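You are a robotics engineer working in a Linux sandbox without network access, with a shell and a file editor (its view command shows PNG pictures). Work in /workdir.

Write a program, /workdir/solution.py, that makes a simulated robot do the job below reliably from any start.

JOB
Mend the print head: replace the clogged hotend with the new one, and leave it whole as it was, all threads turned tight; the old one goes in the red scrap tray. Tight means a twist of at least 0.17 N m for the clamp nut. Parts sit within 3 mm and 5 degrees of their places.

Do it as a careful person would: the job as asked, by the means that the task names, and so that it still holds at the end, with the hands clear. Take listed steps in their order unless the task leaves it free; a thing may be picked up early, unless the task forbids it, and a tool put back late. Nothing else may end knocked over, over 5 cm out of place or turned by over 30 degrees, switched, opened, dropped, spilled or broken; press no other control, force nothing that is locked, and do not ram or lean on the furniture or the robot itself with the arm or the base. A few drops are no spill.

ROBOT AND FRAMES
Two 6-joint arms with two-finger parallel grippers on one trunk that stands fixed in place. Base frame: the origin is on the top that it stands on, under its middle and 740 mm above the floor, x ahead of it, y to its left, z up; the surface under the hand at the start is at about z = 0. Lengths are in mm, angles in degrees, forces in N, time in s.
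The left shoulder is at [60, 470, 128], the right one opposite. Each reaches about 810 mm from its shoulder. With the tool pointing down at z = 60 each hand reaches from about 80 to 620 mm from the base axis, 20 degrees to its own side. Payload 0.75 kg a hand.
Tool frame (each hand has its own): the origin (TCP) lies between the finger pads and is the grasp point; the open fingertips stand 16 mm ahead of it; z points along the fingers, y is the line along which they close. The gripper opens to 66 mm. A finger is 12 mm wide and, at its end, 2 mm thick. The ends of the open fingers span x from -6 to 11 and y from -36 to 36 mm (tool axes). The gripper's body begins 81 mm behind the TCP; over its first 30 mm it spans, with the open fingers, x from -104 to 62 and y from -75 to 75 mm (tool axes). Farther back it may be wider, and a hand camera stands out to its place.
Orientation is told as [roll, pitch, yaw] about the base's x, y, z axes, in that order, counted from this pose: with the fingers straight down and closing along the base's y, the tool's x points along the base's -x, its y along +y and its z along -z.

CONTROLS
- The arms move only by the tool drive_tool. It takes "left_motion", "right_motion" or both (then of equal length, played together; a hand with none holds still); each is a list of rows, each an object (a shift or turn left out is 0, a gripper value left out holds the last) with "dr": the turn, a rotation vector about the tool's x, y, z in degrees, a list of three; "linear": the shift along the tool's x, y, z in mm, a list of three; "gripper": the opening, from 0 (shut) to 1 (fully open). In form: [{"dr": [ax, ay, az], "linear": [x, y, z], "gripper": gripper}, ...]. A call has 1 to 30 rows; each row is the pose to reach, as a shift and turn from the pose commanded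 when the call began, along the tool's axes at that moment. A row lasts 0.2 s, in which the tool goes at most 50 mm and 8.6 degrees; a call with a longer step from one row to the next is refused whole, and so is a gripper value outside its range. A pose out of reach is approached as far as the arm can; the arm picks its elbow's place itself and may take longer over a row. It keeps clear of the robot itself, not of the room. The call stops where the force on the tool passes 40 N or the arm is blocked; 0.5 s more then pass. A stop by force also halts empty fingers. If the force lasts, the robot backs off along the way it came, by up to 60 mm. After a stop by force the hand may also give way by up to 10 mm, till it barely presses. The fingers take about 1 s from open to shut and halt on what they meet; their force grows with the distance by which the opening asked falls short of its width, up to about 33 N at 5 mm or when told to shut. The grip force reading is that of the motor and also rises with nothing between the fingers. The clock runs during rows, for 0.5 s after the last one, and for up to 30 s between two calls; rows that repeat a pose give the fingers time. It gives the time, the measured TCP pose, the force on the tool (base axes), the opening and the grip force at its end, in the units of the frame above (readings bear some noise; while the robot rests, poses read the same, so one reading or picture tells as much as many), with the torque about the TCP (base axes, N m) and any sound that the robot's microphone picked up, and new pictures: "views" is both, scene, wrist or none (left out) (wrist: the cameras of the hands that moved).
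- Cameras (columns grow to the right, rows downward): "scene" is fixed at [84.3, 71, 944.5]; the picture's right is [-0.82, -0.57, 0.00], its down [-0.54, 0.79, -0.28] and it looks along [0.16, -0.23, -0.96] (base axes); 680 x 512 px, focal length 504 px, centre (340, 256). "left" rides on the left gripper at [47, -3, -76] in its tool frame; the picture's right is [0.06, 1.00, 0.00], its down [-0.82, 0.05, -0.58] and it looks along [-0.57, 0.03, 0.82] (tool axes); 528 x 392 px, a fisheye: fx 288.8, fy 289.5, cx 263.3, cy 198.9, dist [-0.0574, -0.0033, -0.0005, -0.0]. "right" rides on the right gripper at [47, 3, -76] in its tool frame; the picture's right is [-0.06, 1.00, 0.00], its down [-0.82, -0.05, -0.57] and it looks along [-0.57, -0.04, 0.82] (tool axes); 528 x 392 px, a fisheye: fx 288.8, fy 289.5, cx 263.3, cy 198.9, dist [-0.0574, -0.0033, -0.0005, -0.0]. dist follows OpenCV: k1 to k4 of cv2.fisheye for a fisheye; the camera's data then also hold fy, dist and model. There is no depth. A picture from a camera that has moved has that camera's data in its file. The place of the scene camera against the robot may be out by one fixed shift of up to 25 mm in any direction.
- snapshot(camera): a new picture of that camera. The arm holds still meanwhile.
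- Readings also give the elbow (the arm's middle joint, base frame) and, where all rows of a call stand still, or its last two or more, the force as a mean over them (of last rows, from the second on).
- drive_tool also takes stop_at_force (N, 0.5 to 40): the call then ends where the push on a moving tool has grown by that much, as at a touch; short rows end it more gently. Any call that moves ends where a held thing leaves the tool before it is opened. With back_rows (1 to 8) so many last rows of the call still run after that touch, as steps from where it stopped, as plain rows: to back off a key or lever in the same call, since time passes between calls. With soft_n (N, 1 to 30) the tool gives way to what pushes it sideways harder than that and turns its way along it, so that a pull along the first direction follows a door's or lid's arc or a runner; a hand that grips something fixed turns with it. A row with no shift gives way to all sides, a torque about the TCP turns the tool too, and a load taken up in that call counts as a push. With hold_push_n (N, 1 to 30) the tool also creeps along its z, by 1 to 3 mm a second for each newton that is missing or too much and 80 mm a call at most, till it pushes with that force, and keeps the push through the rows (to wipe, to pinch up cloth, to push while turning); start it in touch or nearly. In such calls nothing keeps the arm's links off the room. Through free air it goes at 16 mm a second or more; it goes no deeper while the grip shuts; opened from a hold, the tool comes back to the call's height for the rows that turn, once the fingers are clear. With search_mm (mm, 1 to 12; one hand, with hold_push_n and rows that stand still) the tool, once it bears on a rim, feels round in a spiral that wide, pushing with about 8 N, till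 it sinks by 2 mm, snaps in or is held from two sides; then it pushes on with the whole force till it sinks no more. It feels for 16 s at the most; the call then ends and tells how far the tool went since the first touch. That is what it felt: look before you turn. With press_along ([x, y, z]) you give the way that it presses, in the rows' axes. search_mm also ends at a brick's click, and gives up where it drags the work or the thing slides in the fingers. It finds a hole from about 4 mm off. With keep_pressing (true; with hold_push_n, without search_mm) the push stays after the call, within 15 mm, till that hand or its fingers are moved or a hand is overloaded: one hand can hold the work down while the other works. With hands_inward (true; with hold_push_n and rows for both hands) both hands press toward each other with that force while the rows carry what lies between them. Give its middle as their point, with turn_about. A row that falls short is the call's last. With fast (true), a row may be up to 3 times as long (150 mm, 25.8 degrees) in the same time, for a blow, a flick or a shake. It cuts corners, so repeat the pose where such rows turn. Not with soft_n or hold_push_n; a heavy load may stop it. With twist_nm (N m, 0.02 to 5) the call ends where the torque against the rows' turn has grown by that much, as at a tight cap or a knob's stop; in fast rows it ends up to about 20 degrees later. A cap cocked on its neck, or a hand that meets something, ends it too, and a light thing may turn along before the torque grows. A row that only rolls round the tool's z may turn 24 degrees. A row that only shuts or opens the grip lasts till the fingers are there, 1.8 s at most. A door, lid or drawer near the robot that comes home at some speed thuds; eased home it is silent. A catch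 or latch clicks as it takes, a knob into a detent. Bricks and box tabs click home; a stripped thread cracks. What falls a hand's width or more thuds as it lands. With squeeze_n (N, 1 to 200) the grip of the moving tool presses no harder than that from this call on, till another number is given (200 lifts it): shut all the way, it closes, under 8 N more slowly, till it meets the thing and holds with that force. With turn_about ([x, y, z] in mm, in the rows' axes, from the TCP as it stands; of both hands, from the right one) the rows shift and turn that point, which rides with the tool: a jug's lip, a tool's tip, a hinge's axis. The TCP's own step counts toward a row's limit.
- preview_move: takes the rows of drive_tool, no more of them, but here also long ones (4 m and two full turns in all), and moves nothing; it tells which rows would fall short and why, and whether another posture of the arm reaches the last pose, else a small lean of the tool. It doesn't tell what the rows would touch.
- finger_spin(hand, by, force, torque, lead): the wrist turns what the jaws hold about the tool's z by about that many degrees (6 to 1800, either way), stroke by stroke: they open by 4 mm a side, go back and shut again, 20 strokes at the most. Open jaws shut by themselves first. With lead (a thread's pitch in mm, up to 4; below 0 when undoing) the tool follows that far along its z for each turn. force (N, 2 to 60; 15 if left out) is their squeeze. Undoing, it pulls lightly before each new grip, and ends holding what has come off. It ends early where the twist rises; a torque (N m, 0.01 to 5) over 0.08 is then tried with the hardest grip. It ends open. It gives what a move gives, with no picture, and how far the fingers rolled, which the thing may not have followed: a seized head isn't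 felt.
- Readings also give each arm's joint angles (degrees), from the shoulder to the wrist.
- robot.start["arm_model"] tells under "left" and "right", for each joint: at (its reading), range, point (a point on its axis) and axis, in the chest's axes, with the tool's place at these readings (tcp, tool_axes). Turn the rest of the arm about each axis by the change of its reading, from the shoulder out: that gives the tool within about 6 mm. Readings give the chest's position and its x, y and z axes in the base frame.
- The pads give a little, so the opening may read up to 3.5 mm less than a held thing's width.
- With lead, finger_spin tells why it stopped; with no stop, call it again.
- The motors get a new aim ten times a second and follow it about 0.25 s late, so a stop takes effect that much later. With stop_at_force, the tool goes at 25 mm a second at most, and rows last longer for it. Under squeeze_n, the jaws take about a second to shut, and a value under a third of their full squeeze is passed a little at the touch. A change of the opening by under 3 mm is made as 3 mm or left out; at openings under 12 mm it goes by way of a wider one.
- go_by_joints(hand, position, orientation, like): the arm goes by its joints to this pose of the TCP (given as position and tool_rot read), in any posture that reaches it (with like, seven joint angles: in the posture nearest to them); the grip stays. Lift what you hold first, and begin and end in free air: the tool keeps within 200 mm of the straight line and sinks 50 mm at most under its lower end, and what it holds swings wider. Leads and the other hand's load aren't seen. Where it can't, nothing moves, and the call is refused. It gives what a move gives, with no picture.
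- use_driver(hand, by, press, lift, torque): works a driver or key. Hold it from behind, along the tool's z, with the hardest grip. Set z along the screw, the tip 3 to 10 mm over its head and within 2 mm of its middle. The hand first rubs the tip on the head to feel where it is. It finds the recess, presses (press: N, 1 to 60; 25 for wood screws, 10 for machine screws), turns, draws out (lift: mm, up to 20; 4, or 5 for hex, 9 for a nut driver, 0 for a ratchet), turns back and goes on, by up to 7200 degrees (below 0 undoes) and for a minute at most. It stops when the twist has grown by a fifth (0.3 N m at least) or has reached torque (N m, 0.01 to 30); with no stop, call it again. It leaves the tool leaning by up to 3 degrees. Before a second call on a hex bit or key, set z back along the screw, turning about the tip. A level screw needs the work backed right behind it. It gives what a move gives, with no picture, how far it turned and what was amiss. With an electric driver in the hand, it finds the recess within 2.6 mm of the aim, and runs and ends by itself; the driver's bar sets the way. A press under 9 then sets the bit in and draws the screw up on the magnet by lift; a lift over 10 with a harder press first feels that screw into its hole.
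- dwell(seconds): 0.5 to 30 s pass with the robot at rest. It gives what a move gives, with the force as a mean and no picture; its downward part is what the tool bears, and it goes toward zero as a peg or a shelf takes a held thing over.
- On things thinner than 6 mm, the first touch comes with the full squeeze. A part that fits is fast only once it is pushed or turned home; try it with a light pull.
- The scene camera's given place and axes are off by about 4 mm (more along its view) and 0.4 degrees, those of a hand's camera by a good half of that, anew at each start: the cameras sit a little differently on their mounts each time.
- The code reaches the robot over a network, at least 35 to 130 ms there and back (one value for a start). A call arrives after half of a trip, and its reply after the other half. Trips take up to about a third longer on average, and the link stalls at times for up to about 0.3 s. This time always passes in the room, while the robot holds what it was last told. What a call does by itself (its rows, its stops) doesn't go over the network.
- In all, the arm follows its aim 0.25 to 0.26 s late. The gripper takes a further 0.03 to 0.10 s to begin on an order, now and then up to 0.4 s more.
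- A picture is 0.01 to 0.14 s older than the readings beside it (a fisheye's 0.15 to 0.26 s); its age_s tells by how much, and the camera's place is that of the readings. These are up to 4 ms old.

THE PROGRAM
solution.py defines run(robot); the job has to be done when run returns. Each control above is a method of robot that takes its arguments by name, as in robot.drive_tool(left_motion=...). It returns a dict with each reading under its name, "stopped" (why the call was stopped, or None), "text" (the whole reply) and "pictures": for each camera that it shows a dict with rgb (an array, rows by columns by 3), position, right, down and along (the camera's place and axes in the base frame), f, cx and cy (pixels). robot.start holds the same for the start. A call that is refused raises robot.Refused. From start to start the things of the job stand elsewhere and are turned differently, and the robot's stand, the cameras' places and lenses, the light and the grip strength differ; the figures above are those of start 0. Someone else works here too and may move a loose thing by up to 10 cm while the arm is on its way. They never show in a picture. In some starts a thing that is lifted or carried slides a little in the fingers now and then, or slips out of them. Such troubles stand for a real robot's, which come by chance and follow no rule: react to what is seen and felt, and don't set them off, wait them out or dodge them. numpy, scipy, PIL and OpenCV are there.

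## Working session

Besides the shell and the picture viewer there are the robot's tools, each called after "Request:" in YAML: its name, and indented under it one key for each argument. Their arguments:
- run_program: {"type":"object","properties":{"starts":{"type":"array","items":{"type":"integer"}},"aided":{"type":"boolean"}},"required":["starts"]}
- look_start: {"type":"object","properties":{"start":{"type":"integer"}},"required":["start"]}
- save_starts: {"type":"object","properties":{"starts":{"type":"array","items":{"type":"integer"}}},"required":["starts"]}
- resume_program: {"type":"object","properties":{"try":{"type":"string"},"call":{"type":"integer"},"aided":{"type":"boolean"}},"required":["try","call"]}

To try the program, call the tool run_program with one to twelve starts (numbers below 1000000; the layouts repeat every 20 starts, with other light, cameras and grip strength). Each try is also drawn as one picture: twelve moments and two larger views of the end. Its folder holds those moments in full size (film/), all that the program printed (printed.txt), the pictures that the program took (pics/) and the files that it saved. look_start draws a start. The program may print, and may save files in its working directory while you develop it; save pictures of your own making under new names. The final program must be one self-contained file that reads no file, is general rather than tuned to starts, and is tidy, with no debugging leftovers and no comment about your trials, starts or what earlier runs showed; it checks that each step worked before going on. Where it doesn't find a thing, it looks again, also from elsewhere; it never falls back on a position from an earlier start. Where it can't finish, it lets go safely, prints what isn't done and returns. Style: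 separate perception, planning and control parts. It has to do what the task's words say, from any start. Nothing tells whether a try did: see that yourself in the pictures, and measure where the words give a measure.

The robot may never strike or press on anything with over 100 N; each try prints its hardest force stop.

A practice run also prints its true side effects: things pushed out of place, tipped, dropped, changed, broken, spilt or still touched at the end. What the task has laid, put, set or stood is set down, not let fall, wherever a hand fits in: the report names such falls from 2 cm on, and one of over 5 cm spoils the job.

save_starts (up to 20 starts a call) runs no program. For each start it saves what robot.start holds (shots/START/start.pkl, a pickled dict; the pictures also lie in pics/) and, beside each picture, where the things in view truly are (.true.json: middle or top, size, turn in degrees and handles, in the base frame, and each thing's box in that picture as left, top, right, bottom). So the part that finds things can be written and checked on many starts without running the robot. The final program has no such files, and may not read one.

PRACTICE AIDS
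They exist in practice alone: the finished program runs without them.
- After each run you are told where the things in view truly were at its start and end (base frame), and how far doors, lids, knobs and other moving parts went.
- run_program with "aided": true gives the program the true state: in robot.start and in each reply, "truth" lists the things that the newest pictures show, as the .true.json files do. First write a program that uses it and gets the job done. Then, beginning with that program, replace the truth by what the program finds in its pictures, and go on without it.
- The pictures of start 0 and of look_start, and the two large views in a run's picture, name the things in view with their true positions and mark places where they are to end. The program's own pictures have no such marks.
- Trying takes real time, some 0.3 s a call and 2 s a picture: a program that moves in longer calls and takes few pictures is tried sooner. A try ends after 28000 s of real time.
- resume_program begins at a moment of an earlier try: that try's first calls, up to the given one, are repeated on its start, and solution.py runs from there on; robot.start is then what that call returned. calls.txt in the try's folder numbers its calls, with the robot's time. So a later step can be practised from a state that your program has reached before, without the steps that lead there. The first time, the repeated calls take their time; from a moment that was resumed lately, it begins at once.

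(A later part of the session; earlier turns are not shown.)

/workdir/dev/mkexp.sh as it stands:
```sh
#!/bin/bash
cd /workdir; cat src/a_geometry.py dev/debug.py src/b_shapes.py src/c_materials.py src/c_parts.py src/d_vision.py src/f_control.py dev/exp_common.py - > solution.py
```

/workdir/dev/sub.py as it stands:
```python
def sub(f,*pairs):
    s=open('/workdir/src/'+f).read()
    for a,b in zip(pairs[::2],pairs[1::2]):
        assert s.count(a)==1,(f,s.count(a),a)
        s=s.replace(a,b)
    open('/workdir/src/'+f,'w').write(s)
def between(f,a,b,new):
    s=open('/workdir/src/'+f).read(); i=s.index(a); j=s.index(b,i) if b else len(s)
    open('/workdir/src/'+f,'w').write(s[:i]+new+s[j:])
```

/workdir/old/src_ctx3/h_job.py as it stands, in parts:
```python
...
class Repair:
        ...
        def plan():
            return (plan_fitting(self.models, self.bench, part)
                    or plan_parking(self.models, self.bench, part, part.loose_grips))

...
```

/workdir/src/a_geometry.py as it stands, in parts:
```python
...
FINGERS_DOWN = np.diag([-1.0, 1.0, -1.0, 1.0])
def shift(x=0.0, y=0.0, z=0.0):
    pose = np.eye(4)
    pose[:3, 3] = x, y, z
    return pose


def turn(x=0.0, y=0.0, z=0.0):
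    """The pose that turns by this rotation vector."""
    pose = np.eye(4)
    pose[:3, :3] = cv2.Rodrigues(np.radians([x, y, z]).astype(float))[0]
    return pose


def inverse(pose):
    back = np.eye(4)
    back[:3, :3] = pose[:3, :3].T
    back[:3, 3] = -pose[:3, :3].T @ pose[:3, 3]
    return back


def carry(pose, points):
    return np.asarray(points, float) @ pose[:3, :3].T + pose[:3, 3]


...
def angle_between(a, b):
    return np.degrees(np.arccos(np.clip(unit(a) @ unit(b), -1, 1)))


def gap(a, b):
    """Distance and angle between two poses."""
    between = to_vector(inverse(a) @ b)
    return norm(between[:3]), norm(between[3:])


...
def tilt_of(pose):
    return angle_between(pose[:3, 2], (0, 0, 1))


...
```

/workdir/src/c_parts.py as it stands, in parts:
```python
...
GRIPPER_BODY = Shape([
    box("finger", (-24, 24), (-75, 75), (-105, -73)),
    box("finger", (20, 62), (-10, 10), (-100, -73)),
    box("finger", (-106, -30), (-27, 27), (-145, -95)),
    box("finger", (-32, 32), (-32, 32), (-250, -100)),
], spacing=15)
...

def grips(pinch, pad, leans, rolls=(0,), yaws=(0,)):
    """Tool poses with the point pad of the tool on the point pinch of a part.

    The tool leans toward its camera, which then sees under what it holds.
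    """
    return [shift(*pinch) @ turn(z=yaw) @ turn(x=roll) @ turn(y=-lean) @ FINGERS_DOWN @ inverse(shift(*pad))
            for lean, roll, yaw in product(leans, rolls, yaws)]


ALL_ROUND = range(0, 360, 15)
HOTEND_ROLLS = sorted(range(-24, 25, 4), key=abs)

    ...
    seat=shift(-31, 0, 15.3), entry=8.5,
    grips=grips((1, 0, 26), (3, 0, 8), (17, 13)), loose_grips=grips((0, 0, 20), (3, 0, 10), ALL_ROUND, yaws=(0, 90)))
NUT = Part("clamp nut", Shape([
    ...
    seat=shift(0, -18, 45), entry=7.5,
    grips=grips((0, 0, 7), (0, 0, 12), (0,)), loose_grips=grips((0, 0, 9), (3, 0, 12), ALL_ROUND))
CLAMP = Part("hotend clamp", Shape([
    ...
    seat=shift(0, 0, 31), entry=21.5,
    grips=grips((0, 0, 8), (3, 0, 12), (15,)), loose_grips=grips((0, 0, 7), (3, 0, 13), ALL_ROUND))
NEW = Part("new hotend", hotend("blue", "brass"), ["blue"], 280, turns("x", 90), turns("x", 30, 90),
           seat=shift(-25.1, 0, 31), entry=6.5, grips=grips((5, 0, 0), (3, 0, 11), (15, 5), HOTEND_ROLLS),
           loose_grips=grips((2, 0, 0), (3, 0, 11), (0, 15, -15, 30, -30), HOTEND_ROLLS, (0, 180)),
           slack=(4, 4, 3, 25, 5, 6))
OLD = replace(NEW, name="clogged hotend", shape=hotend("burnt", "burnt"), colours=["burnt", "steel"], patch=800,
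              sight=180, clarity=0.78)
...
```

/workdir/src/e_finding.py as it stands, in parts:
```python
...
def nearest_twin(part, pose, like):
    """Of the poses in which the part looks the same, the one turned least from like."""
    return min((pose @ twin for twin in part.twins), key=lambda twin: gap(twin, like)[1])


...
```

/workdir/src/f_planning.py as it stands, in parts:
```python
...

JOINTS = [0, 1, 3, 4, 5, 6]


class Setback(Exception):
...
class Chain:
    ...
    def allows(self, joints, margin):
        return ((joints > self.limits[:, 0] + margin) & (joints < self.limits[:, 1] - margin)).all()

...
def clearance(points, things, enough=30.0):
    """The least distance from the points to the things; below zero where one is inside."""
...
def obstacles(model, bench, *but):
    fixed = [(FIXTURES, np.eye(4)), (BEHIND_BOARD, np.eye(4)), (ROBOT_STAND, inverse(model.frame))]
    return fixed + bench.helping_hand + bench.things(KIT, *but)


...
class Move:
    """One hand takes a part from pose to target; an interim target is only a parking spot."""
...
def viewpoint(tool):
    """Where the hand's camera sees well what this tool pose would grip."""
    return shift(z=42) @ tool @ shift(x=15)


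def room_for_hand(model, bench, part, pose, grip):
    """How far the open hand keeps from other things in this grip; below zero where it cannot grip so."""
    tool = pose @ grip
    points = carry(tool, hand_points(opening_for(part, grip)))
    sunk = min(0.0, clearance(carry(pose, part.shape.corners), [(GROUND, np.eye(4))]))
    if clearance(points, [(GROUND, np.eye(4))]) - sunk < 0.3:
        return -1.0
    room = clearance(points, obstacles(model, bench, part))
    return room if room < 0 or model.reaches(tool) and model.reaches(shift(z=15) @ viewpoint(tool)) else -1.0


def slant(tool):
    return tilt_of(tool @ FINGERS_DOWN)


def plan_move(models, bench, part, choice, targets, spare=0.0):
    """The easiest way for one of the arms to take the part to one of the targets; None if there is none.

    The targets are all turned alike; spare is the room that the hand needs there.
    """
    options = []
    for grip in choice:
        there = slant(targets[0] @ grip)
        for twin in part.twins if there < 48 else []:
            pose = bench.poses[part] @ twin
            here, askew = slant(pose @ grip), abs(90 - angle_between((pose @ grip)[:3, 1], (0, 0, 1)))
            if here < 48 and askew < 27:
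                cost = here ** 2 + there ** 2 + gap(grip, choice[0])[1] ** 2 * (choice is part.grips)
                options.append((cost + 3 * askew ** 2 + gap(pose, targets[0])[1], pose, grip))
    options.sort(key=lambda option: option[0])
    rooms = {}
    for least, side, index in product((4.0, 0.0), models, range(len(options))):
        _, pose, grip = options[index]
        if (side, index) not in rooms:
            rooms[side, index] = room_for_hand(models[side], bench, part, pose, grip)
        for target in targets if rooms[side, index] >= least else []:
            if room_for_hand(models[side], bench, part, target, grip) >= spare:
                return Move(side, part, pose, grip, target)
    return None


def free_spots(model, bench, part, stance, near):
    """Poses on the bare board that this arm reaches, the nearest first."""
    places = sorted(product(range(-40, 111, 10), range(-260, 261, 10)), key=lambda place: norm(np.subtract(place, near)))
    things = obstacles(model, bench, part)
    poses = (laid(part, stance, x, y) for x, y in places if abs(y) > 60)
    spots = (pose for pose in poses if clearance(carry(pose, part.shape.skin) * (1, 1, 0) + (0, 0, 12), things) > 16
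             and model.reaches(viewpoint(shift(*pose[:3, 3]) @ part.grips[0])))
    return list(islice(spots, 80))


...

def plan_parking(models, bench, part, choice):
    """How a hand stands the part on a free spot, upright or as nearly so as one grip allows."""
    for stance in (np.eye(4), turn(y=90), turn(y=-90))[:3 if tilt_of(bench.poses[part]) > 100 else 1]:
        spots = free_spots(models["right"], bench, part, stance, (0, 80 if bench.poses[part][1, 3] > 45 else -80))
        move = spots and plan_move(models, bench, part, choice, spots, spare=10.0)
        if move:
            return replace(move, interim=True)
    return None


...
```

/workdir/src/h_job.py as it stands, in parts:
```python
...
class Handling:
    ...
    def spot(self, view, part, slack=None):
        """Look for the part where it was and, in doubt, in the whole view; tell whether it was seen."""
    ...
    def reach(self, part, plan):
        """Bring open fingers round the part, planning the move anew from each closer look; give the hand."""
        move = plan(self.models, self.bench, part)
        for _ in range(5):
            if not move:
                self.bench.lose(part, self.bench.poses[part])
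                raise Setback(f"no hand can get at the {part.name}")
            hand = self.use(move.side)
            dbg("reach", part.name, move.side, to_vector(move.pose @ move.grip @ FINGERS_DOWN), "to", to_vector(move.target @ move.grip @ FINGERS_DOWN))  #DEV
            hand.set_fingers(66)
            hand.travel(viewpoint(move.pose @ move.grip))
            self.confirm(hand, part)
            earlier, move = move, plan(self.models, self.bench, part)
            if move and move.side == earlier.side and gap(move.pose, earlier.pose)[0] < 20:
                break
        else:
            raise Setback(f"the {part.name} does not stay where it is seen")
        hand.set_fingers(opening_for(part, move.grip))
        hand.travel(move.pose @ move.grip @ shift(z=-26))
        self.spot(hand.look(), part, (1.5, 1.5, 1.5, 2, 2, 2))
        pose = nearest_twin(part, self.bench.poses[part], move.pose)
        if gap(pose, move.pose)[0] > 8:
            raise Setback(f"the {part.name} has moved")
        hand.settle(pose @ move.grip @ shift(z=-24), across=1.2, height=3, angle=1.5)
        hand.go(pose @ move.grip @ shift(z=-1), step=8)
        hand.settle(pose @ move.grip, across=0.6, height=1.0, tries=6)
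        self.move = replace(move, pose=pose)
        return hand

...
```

```bash
cd /workdir && python3 - <<'E'
exec(open('dev/sub.py').read())
sub('c_parts.py',
'''def grips(pinch, pad, leans, rolls=(0,), yaws=(0,)):
    """Tool poses with the point pad of the tool on the point pinch of a part.

    The tool leans toward its camera, which then sees under what it holds.
    """
    return [shift(*pinch) @ turn(z=yaw) @ turn(x=roll) @ turn(y=-lean) @ FINGERS_DOWN @ inverse(shift(*pad))
            for lean, roll, yaw in product(leans, rolls, yaws)]
''','''def grips(pinch, depths, leans, rolls=(0,), yaws=(0,)):
    """Tool poses whose fingertips reach past the point pinch of a part by one of the depths.

    The tool leans toward its camera, which then sees under what it holds.
    """
    return [shift(*pinch) @ turn(z=yaw) @ turn(x=roll) @ turn(y=-lean) @ FINGERS_DOWN @ shift(-3, 0, depth - 16)
            for depth, lean, roll, yaw in product(depths, leans, rolls, yaws)]
''',
"grips=grips((1, 0, 26), (3, 0, 8), (17, 13)), loose_grips=grips((0, 0, 20), (3, 0, 10), ALL_ROUND, yaws=(0, 90)))",
"grips=grips((1, 0, 26), [8], [13, 17]), loose_grips=grips((0, 0, 20), [6], ALL_ROUND, yaws=(0, 90)))",
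"grips=grips((0, 0, 7), (0, 0, 12), (0,)), loose_grips=grips((0, 0, 9), (3, 0, 12), ALL_ROUND))",
"grips=[shift(z=19) @ FINGERS_DOWN], loose_grips=grips((0, 0, 9), [4], ALL_ROUND))",
"grips=grips((0, 0, 8), (3, 0, 12), (15,)), loose_grips=grips((0, 0, 7), (3, 0, 13), ALL_ROUND))",
"grips=grips((0, 0, 8), [4], [15]),\n    loose_grips=grips((0, 0, 7), [3], ALL_ROUND) + grips((0, 18, 7), [3], [0, 20, -20], yaws=(90, 270)))",
"grips=grips((5, 0, 0), (3, 0, 11), (15, 5), HOTEND_ROLLS),","grips=grips((5, 0, 0), [5, 2], [5, 15], HOTEND_ROLLS),",
"grips((2, 0, 0), (3, 0, 11), (0, 15, -15, 30, -30), HOTEND_ROLLS, (0, 180)),","grips((2, 0, 0), [5, 2], [0, 20, -20], HOTEND_ROLLS, (0, 180)),")
between('f_planning.py','    options = []\n    for grip in choice','def free_spots','''    options = []
    for rank, grip in enumerate(choice):
        there = slant(targets[0] @ grip)
        for twin in part.twins if there < 48 else []:
            pose = bench.poses[part] @ twin
            here, askew = slant(pose @ grip), abs(90 - angle_between((pose @ grip)[:3, 1], (0, 0, 1)))
            if here < 48 and askew < 27:
                cost = here ** 2 + there ** 2 + askew ** 2 + gap(pose, targets[0])[1] + 600 * rank / len(choice)
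                options += [(cost + 300 * (side == "left"), side, pose, grip) for side in models]
    options.sort(key=lambda option: option[0])
    rooms = {}
    for least, (index, (_, side, pose, grip)) in product((4.0, 1.5, 0.0), enumerate(options)):
        if index not in rooms:
            rooms[index] = room_for_hand(models[side], bench, part, pose, grip)
        for target in targets if rooms[index] >= least else []:
            if room_for_hand(models[side], bench, part, target, grip) >= spare:
                return Move(side, part, pose, grip, target)
    return None


''')
E
(python3 dev/t_plan.py new 160 0 > /tmp/p1.txt 2>&1 &  python3 dev/t_plan.py moved 200 0 > /tmp/p2.txt 2>&1; wait); cat /tmp/p1.txt /tmp/p2.txt | sed -E 's/ +/ /g'
```

```text
12 L12 new hotend at [-93. 157. 11.] yaw -94 stance [-26. 0. 0.] 1.7s NO MOVE
17 L17 new hotend at [-26. 224. 20.] yaw -174 stance [-30. 0. 0.] 1.9s left relay slant 6/24 room 0.1
19 L19 new hotend at [-156. 136. 11.] yaw 93 stance [-19. 0. 0.] 0.6s NO MOVE
30 L10 new hotend at [-31. 176. 20.] yaw 154 stance [20. 0. 0.] 2.4s left relay slant 0/20 room 1.9
55 L15 new hotend at [ 3. 194. 20.] yaw 133 stance [24. 0. 0.] 0.1s right direct slant 15/28 room 1.5
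59 L19 new hotend at [-155. 136. 11.] yaw 99 stance [-27. 0. 0.] 0.5s NO MOVE
69 L9 new hotend at [-49. 214. 21.] yaw 56 stance [37. 0. 0.] 2.1s NO MOVE
74 L14 new hotend at [-22. 202. 20.] yaw 5 stance [4. 0. 0.] 0.2s right direct slant 7/5 room 0.3
75 L15 new hotend at [ 3. 197. 20.] yaw 135 stance [15. 0. 0.] 0.1s right direct slant 7/21 room 0.0
79 L19 new hotend at [-155. 136. 11.] yaw 97 stance [-34. 0. 0.] 0.5s NO MOVE
89 L9 new hotend at [-52. 216. 20.] yaw 62 stance [29. 0. 0.] 2.4s left relay slant 22/28 room 1.9
108 L8 new hotend at [-32. 223. 21.] yaw -114 stance [-36. 0. 0.] 1.8s NO MOVE
114 L14 new hotend at [-21. 202. 20.] yaw 5 stance [-26. 0. 0.] 1.2s left relay slant 10/16 room 1.8
115 L15 new hotend at [ 2. 195. 20.] yaw 129 stance [7. 0. 0.] 0.1s right direct slant 15/16 room 1.8
130 L10 new hotend at [-34. 177. 20.] yaw 152 stance [24. 0. 0.] 2.1s left relay slant 0/24 room 1.7
132 L12 new hotend at [-92. 159. 11.] yaw -94 stance [-33. 0. 0.] 1.8s NO MOVE
134 L14 new hotend at [-22. 200. 21.] yaw 7 stance [-40. 0. 0.] 0.9s left relay slant 16/24 room 0.6
135 L15 new hotend at [ 2. 194. 20.] yaw 131 stance [-24. 0. 0.] 0.1s right direct slant 15/28 room 1.6
141 L1 new hotend at [-161. 51. 11.] yaw 118 stance [-40. 0. 0.] 0.0s right direct slant 22/28 room 5.3 ROUTE near
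bad 8 of 160 {('right', True): 27, ('right', False): 85, ('left', True): 41}
18 L18 hotend clamp at [ 99. -159. 9.] yaw -3 stance [0. 0. 0.] 0.0s right direct slant 15/15 room 0.0
69 L9 hotend clamp at [ 47. -95. 9.] yaw 4 stance [0. 0. 0.] 2.1s right relay slant 20/20 room 0.4
81 L1 hotend clamp at [ 139. -188. 9.] yaw 5 stance [0. 0. 0.] 0.0s right direct slant 15/15 room 1.8
112 L12 new hotend at [-94. 122. 11.] yaw -91 stance [-25. 0. 0.] 2.0s NO MOVE
129 L9 clamp nut at [ 59. -141. 9.] yaw -2 stance [0. 0. 0.] 0.0s right direct slant 0/0 room 1.5
138 L18 clamp nut at [ 70. -140. 9.] yaw -4 stance [0. 0. 0.] 0.0s right direct slant 0/0 room 0.9
159 L19 clamp nut at [ 35. -99. 9.] yaw -0 stance [0. 0. 0.] 0.0s right direct slant 0/0 room 1.9
177 L17 clamp nut at [ 56. -144. 9.] yaw -1 stance [0. 0. 0.] 0.0s right direct slant 0/0 room 0.2
180 L0 clamp nut at [ 60. -97. 9.] yaw 5 stance [0. 0. 0.] 0.6s right relay slant 30/30 room 0.2
186 L6 clamp nut at [ 99. -77. 9.] yaw -2 stance [0. 0. 0.] 0.6s NO MOVE
190 L10 clamp nut at [ 57. -143. 9.] yaw -1 stance [0. 0. 0.] 0.0s right direct slant 0/0 room 1.1
199 L19 hotend clamp at [ 120. -159. 9.] yaw 5 stance [0. 0. 0.] 0.0s right direct slant 15/15 room 1.3
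bad 2 of 200 {('right', False): 175, ('right', True): 9, ('left', True): 14}
```

```bash
cd /workdir && python3 - <<'E'
exec(open('dev/sub.py').read())
sub('c_parts.py',
"HOTEND_ROLLS = sorted(range(-24, 25, 4), key=abs)","HOTEND_ROLLS = sorted(range(-40, 41, 4), key=abs)",
"[5, 2], [5, 15], HOTEND_ROLLS),","[5, 2], [5, 15], HOTEND_ROLLS[:13]),")
sub('f_planning.py',
'''    room = clearance(points, obstacles(model, bench, part))
''','''    things = obstacles(model, bench, part)
    body = np.vstack([carry(stage, GRIPPER_BODY.skin) for stage in (viewpoint(tool), tool @ STAND_OFF)])
    room = min(clearance(points, things), clearance(body, things) - 4)
''',
'''JOINTS = [0, 1, 3, 4, 5, 6]
''','''JOINTS = [0, 1, 3, 4, 5, 6]
STAND_OFF = shift(z=-26)
''',
'''def plan_parking(models, bench, part, choice):
    """How a hand stands the part on a free spot, upright or as nearly so as one grip allows."""
    for stance in (np.eye(4), turn(y=90), turn(y=-90))[:3 if tilt_of(bench.poses[part]) > 100 else 1]:
''','''def parking_stances(part, pose):
    """Upright, and then half way there, for where one grip cannot turn the part so far."""
    if part in (OLD, NEW):
        return [turn(x=roll) for roll in (0, 20, -20)]
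    return [turn(y=tilt) for tilt in ((0, 90, -90) if tilt_of(pose) > 100 else (0,))]


def plan_parking(models, bench, part, choice):
    """How a hand stands the part on a free spot."""
    for stance in parking_stances(part, bench.poses[part]):
''')
sub('h_job.py',"move.pose @ move.grip @ shift(z=-26))","move.pose @ move.grip @ STAND_OFF)",
'''            earlier, move = move, plan(self.models, self.bench, part)
            if move and move.side == earlier.side and gap(move.pose, earlier.pose)[0] < 20:
                break
''','''            earlier, move = move, plan(self.models, self.bench, part)
            if not move and gap(self.bench.poses[part], earlier.pose)[0] < 4:
                move = replace(earlier, pose=nearest_twin(part, self.bench.poses[part], earlier.pose))
            if move and move.side == earlier.side and gap(move.pose, earlier.pose)[0] < 20:
                break
''')
E
(python3 dev/t_plan.py new 240 0 > /tmp/p1.txt 2>&1 &  python3 dev/t_plan.py fallen 200 0 > /tmp/p2.txt 2>&1; wait); cat /tmp/p1.txt /tmp/p2.txt | sed -E 's/ +/ /g' | grep -E "NO MOVE|ROUTE|bad|room 0| [0-9][0-9]\.[0-9]s"
```

```text
17 L17 new hotend at [-26. 224. 20.] yaw -174 stance [-30. 0. 0.] 3.2s left relay slant 6/24 room 0.1
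69 L9 new hotend at [-49. 214. 21.] yaw 56 stance [37. 0. 0.] 3.0s left relay slant 9/28 room 0.2
74 L14 new hotend at [-22. 202. 20.] yaw 5 stance [4. 0. 0.] 0.2s right direct slant 7/5 room 0.3
75 L15 new hotend at [ 3. 197. 20.] yaw 135 stance [15. 0. 0.] 0.2s right direct slant 7/21 room 0.0
174 L14 new hotend at [-22. 202. 20.] yaw 4 stance [-1. 0. 0.] 0.2s right direct slant 15/16 room 0.0
215 L15 new hotend at [ 2. 195. 20.] yaw 125 stance [-13. 0. 0.] 0.1s right direct slant 7/9 room 0.2
230 L10 new hotend at [-29. 175. 21.] yaw 160 stance [33. 0. 0.] 3.4s left relay slant 5/28 room 0.3
234 L14 new hotend at [-21. 202. 20.] yaw 7 stance [-11. 0. 0.] 0.2s right direct slant 7/17 room 0.0
bad 0 of 240 {('right', True): 47, ('right', False): 128, ('left', True): 65}
1 L1 clamp nut at [ 24. -61. 21.] yaw -86 stance [ 0. 90. 0.] 0.4s NO MOVE
2 L2 fan shroud at [119. -54. 25.] yaw 173 stance [ 0. 90. 0.] 0.7s right relay slant 45/45 room 0.5
4 L4 hotend clamp at [ 112. -225. 23.] yaw 107 stance [ 0. 180. 0.] 1.8s NO MOVE
5 L5 clamp nut at [ 81. -51. 21.] yaw 159 stance [ 0. 90. 0.] 0.4s NO MOVE
6 L6 hotend clamp at [ 64. -225. 16.] yaw -168 stance [ 0. 90. 0.] 0.6s NO MOVE
8 L8 hotend clamp at [ 119. -112. 23.] yaw -7 stance [ 0. 180. 0.] 2.9s NO MOVE
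10 L10 hotend clamp at [ 81. -150. 9.] yaw 50 stance [0. 0. 0.] 0.0s right direct slant 15/15 room 0.9
15 L15 clamp nut at [-64. -51. 21.] yaw 88 stance [ 0. 90. 0.] 0.4s NO MOVE
19 L19 hotend clamp at [ 68. -145. 23.] yaw 180 stance [ 0. 180. 0.] 1.8s NO MOVE
20 L0 fan shroud at [105. -58. 37.] yaw 150 stance [90. 0. 0.] 0.6s NO MOVE
21 L1 fan shroud at [ 112. -111. 25.] yaw 127 stance [ 0. 90. 0.] 1.0s right relay slant 45/45 room 0.1
22 L2 fan shroud at [137. -35. 52.] yaw -81 stance [ 0. 180. 0.] 2.7s NO MOVE
24 L4 clamp nut at [-32. -55. 21.] yaw -10 stance [ 0. 90. 0.] 0.4s NO MOVE
26 L6 hotend clamp at [ 77. -269. 23.] yaw 143 stance [ 0. 180. 0.] 2.3s NO MOVE
27 L7 hotend clamp at [ 109. -240. 23.] yaw -71 stance [ 0. 180. 0.] 2.5s NO MOVE
28 L8 hotend clamp at [127. -99. 23.] yaw 157 stance [ 0. 180. 0.] 3.4s NO MOVE
32 L12 hotend clamp at [ 137. -178. 16.] yaw 74 stance [ 0. 90. 0.] 0.6s NO MOVE
33 L13 fan shroud at [ 52. -108. 52.] yaw 75 stance [ 0. 180. 0.] 3.4s NO MOVE
34 L14 clamp nut at [ 43. -93. 21.] yaw -37 stance [ 0. 90. 0.] 0.3s NO MOVE
35 L15 clamp nut at [-58. -56. 21.] yaw -96 stance [ 0. 90. 0.] 0.4s NO MOVE
36 L16 clamp nut at [-49. -51. 23.] yaw -179 stance [ 0. 180. 0.] 1.0s NO MOVE
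37 L17 fan shroud at [ 42. -73. 25.] yaw 175 stance [ 0. 90. 0.] 0.6s NO MOVE
40 L0 hotend clamp at [ 138. -158. 16.] yaw -105 stance [ 0. 90. 0.] 0.6s NO MOVE
41 L1 hotend clamp at [ 103. -258. 23.] yaw -70 stance [ 0. 180. 0.] 3.2s NO MOVE
43 L3 fan shroud at [-12. -91. 52.] yaw -124 stance [ 0. 180. 0.] 2.6s NO MOVE
46 L6 fan shroud at [126. -88. 52.] yaw -21 stance [ 0. 180. 0.] 3.3s NO MOVE
49 L9 fan shroud at [ 93. -37. 25.] yaw -12 stance [ 0. 90. 0.] 1.9s NO MOVE
52 L12 hotend clamp at [ 109. -150. 23.] yaw 128 stance [ 0. 180. 0.] 3.2s NO MOVE
54 L14 hotend clamp at [ 107. -160. 23.] yaw -10 stance [ 0. 180. 0.] 1.8s NO MOVE
57 L17 clamp nut at [ -71. -110. 23.] yaw -173 stance [ 0. 180. 0.] 1.2s NO MOVE
58 L18 fan shroud at [110. -24. 52.] yaw 53 stance [ 0. 180. 0.] 2.7s NO MOVE
61 L1 clamp nut at [ -60. -112. 21.] yaw -151 stance [ 0. 90. 0.] 0.5s NO MOVE
62 L2 hotend clamp at [ 57. -100. 23.] yaw 96 stance [ 0. 180. 0.] 3.2s NO MOVE
63 L3 new hotend at [-163. 36. 11.] yaw 150 stance [-10. 0. 0.] 0.1s right direct slant 22/13 room 6.3 ROUTE carry
65 L5 fan shroud at [ 31. -73. 37.] yaw -101 stance [90. 0. 0.] 0.6s NO MOVE
66 L6 fan shroud at [101. -53. 37.] yaw 142 stance [90. 0. 0.] 0.6s NO MOVE
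67 L7 fan shroud at [ -3. -60. 25.] yaw -86 stance [ 0. 90. 0.] 0.7s NO MOVE
69 L9 hotend clamp at [ 47. -95. 16.] yaw -54 stance [ 0. 90. 0.] 2.1s NO MOVE
70 L10 hotend clamp at [ 111. -191. 23.] yaw -170 stance [ 0. 180. 0.] 3.1s NO MOVE
72 L12 hotend clamp at [ 74. -231. 16.] yaw 165 stance [ 0. 90. 0.] 0.6s NO MOVE
73 L13 fan shroud at [118. -40. 52.] yaw -93 stance [ 0. 180. 0.] 1.2s right relay slant 45/45 room 0.3
74 L14 fan shroud at [ 49. -94. 37.] yaw -132 stance [90. 0. 0.] 0.6s NO MOVE
81 L1 hotend clamp at [ 118. -165. 16.] yaw 155 stance [ 0. 90. 0.] 0.6s NO MOVE
82 L2 hotend clamp at [ 128. -217. 23.] yaw -10 stance [ 0. 180. 0.] 3.2s NO MOVE
86 L6 fan shroud at [ 48. -76. 52.] yaw -102 stance [ 0. 180. 0.] 2.7s NO MOVE
89 L9 fan shroud at [ 125. -129. 37.] yaw -4 stance [90. 0. 0.] 1.9s NO MOVE
95 L15 fan shroud at [ 90. -33. 37.] yaw 139 stance [90. 0. 0.] 0.7s NO MOVE
96 L16 clamp nut at [-55. -78. 23.] yaw -135 stance [ 0. 180. 0.] 1.1s NO MOVE
100 L0 fan shroud at [ 42. -63. 52.] yaw 23 stance [ 0. 180. 0.] 2.7s NO MOVE
102 L2 hotend clamp at [ 75. -226. 23.] yaw -72 stance [ 0. 180. 0.] 3.0s NO MOVE
107 L7 clamp nut at [-76. -29. 21.] yaw -120 stance [ 0. 90. 0.] 0.4s NO MOVE
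109 L9 hotend clamp at [ 64. -126. 16.] yaw -170 stance [ 0. 90. 0.] 1.8s NO MOVE
111 L11 clamp nut at [ 31. -69. 21.] yaw 138 stance [ 0. 90. 0.] 0.4s NO MOVE
114 L14 fan shroud at [ 80. -178. 37.] yaw 128 stance [90. 0. 0.] 0.6s NO MOVE
125 L5 fan shroud at [ 83. -134. 37.] yaw 60 stance [90. 0. 0.] 0.6s NO MOVE
126 L6 new hotend at [-119. 42. 11.] yaw 112 stance [-19. 0. 0.] 5.8s NO MOVE
127 L7 fan shroud at [ 17. -76. 37.] yaw -48 stance [90. 0. 0.] 0.7s NO MOVE
130 L10 hotend clamp at [ 102. -124. 23.] yaw 147 stance [ 0. 180. 0.] 3.0s NO MOVE
131 L11 clamp nut at [ 74. -45. 23.] yaw 109 stance [ 0. 180. 0.] 1.1s NO MOVE
132 L12 hotend clamp at [ 89. -140. 16.] yaw -71 stance [ 0. 90. 0.] 0.6s NO MOVE
133 L13 clamp nut at [-95. -80. 12.] yaw 90 stance [ 0. 90. 0.] 0.4s NO MOVE
134 L14 fan shroud at [ 110. -101. 52.] yaw -58 stance [ 0. 180. 0.] 3.0s NO MOVE
137 L17 hotend clamp at [ 61. -254. 16.] yaw 22 stance [ 0. 90. 0.] 0.9s NO MOVE
143 L3 clamp nut at [ 63. -72. 9.] yaw -96 stance [0. 0. 0.] 0.0s right direct slant 0/0 room 0.5
145 L5 hotend clamp at [ 59. -274. 9.] yaw -111 stance [0. 0. 0.] 0.0s right direct slant 15/15 room 0.7
146 L6 clamp nut at [-77. -78. 23.] yaw 33 stance [ 0. 180. 0.] 1.1s NO MOVE
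148 L8 clamp nut at [ 69. -48. 21.] yaw 15 stance [ 0. 90. 0.] 0.4s NO MOVE
153 L13 fan shroud at [119. -17. 25.] yaw 135 stance [ 0. 90. 0.] 0.6s NO MOVE
159 L19 clamp nut at [ 35. -99. 23.] yaw -68 stance [ 0. 180. 0.] 1.1s NO MOVE
160 L0 hotend clamp at [ 47. -97. 16.] yaw 141 stance [ 0. 90. 0.] 0.6s NO MOVE
164 L4 hotend clamp at [ 117. -258. 16.] yaw -156 stance [ 0. 90. 0.] 0.6s NO MOVE
166 L6 clamp nut at [ 22. -52. 21.] yaw -73 stance [ 0. 90. 0.] 0.4s NO MOVE
167 L7 fan shroud at [ 91. -131. 25.] yaw -26 stance [ 0. 90. 0.] 0.6s NO MOVE
170 L10 hotend clamp at [ 105. -103. 9.] yaw -161 stance [0. 0. 0.] 0.7s NO MOVE
172 L12 fan shroud at [114. -37. 37.] yaw 12 stance [90. 0. 0.] 0.6s NO MOVE
173 L13 hotend clamp at [ 132. -109. 23.] yaw 114 stance [ 0. 180. 0.] 1.9s NO MOVE
174 L14 hotend clamp at [ 131. -241. 23.] yaw -9 stance [ 0. 180. 0.] 2.0s NO MOVE
175 L15 fan shroud at [ 78. -145. 25.] yaw -12 stance [ 0. 90. 0.] 0.7s NO MOVE
177 L17 clamp nut at [ 81. -93. 23.] yaw 178 stance [ 0. 180. 0.] 1.1s NO MOVE
178 L18 hotend clamp at [ 76. -266. 16.] yaw 114 stance [ 0. 90. 0.] 0.9s right relay slant 45/45 room 0.0
182 L2 fan shroud at [ 83. -145. 25.] yaw -58 stance [ 0. 90. 0.] 0.6s NO MOVE
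183 L3 new hotend at [-134. 5. 11.] yaw -96 stance [33. 0. 0.] 0.8s right relay slant 17/16 room 6.8 ROUTE carry
185 L5 clamp nut at [ -35. -104. 21.] yaw -130 stance [ 0. 90. 0.] 0.4s NO MOVE
186 L6 clamp nut at [ -85. -116. 12.] yaw -118 stance [ 0. 90. 0.] 0.4s NO MOVE
192 L12 hotend clamp at [ 121. -106. 23.] yaw 109 stance [ 0. 180. 0.] 3.0s NO MOVE
194 L14 fan shroud at [110. -26. 52.] yaw -2 stance [ 0. 180. 0.] 2.6s NO MOVE
199 L19 hotend clamp at [ 103. -190. 16.] yaw 68 stance [ 0. 90. 0.] 0.6s NO MOVE
bad 80 of 200 {('right', True): 33, ('right', False): 74, ('left', True): 15}
```

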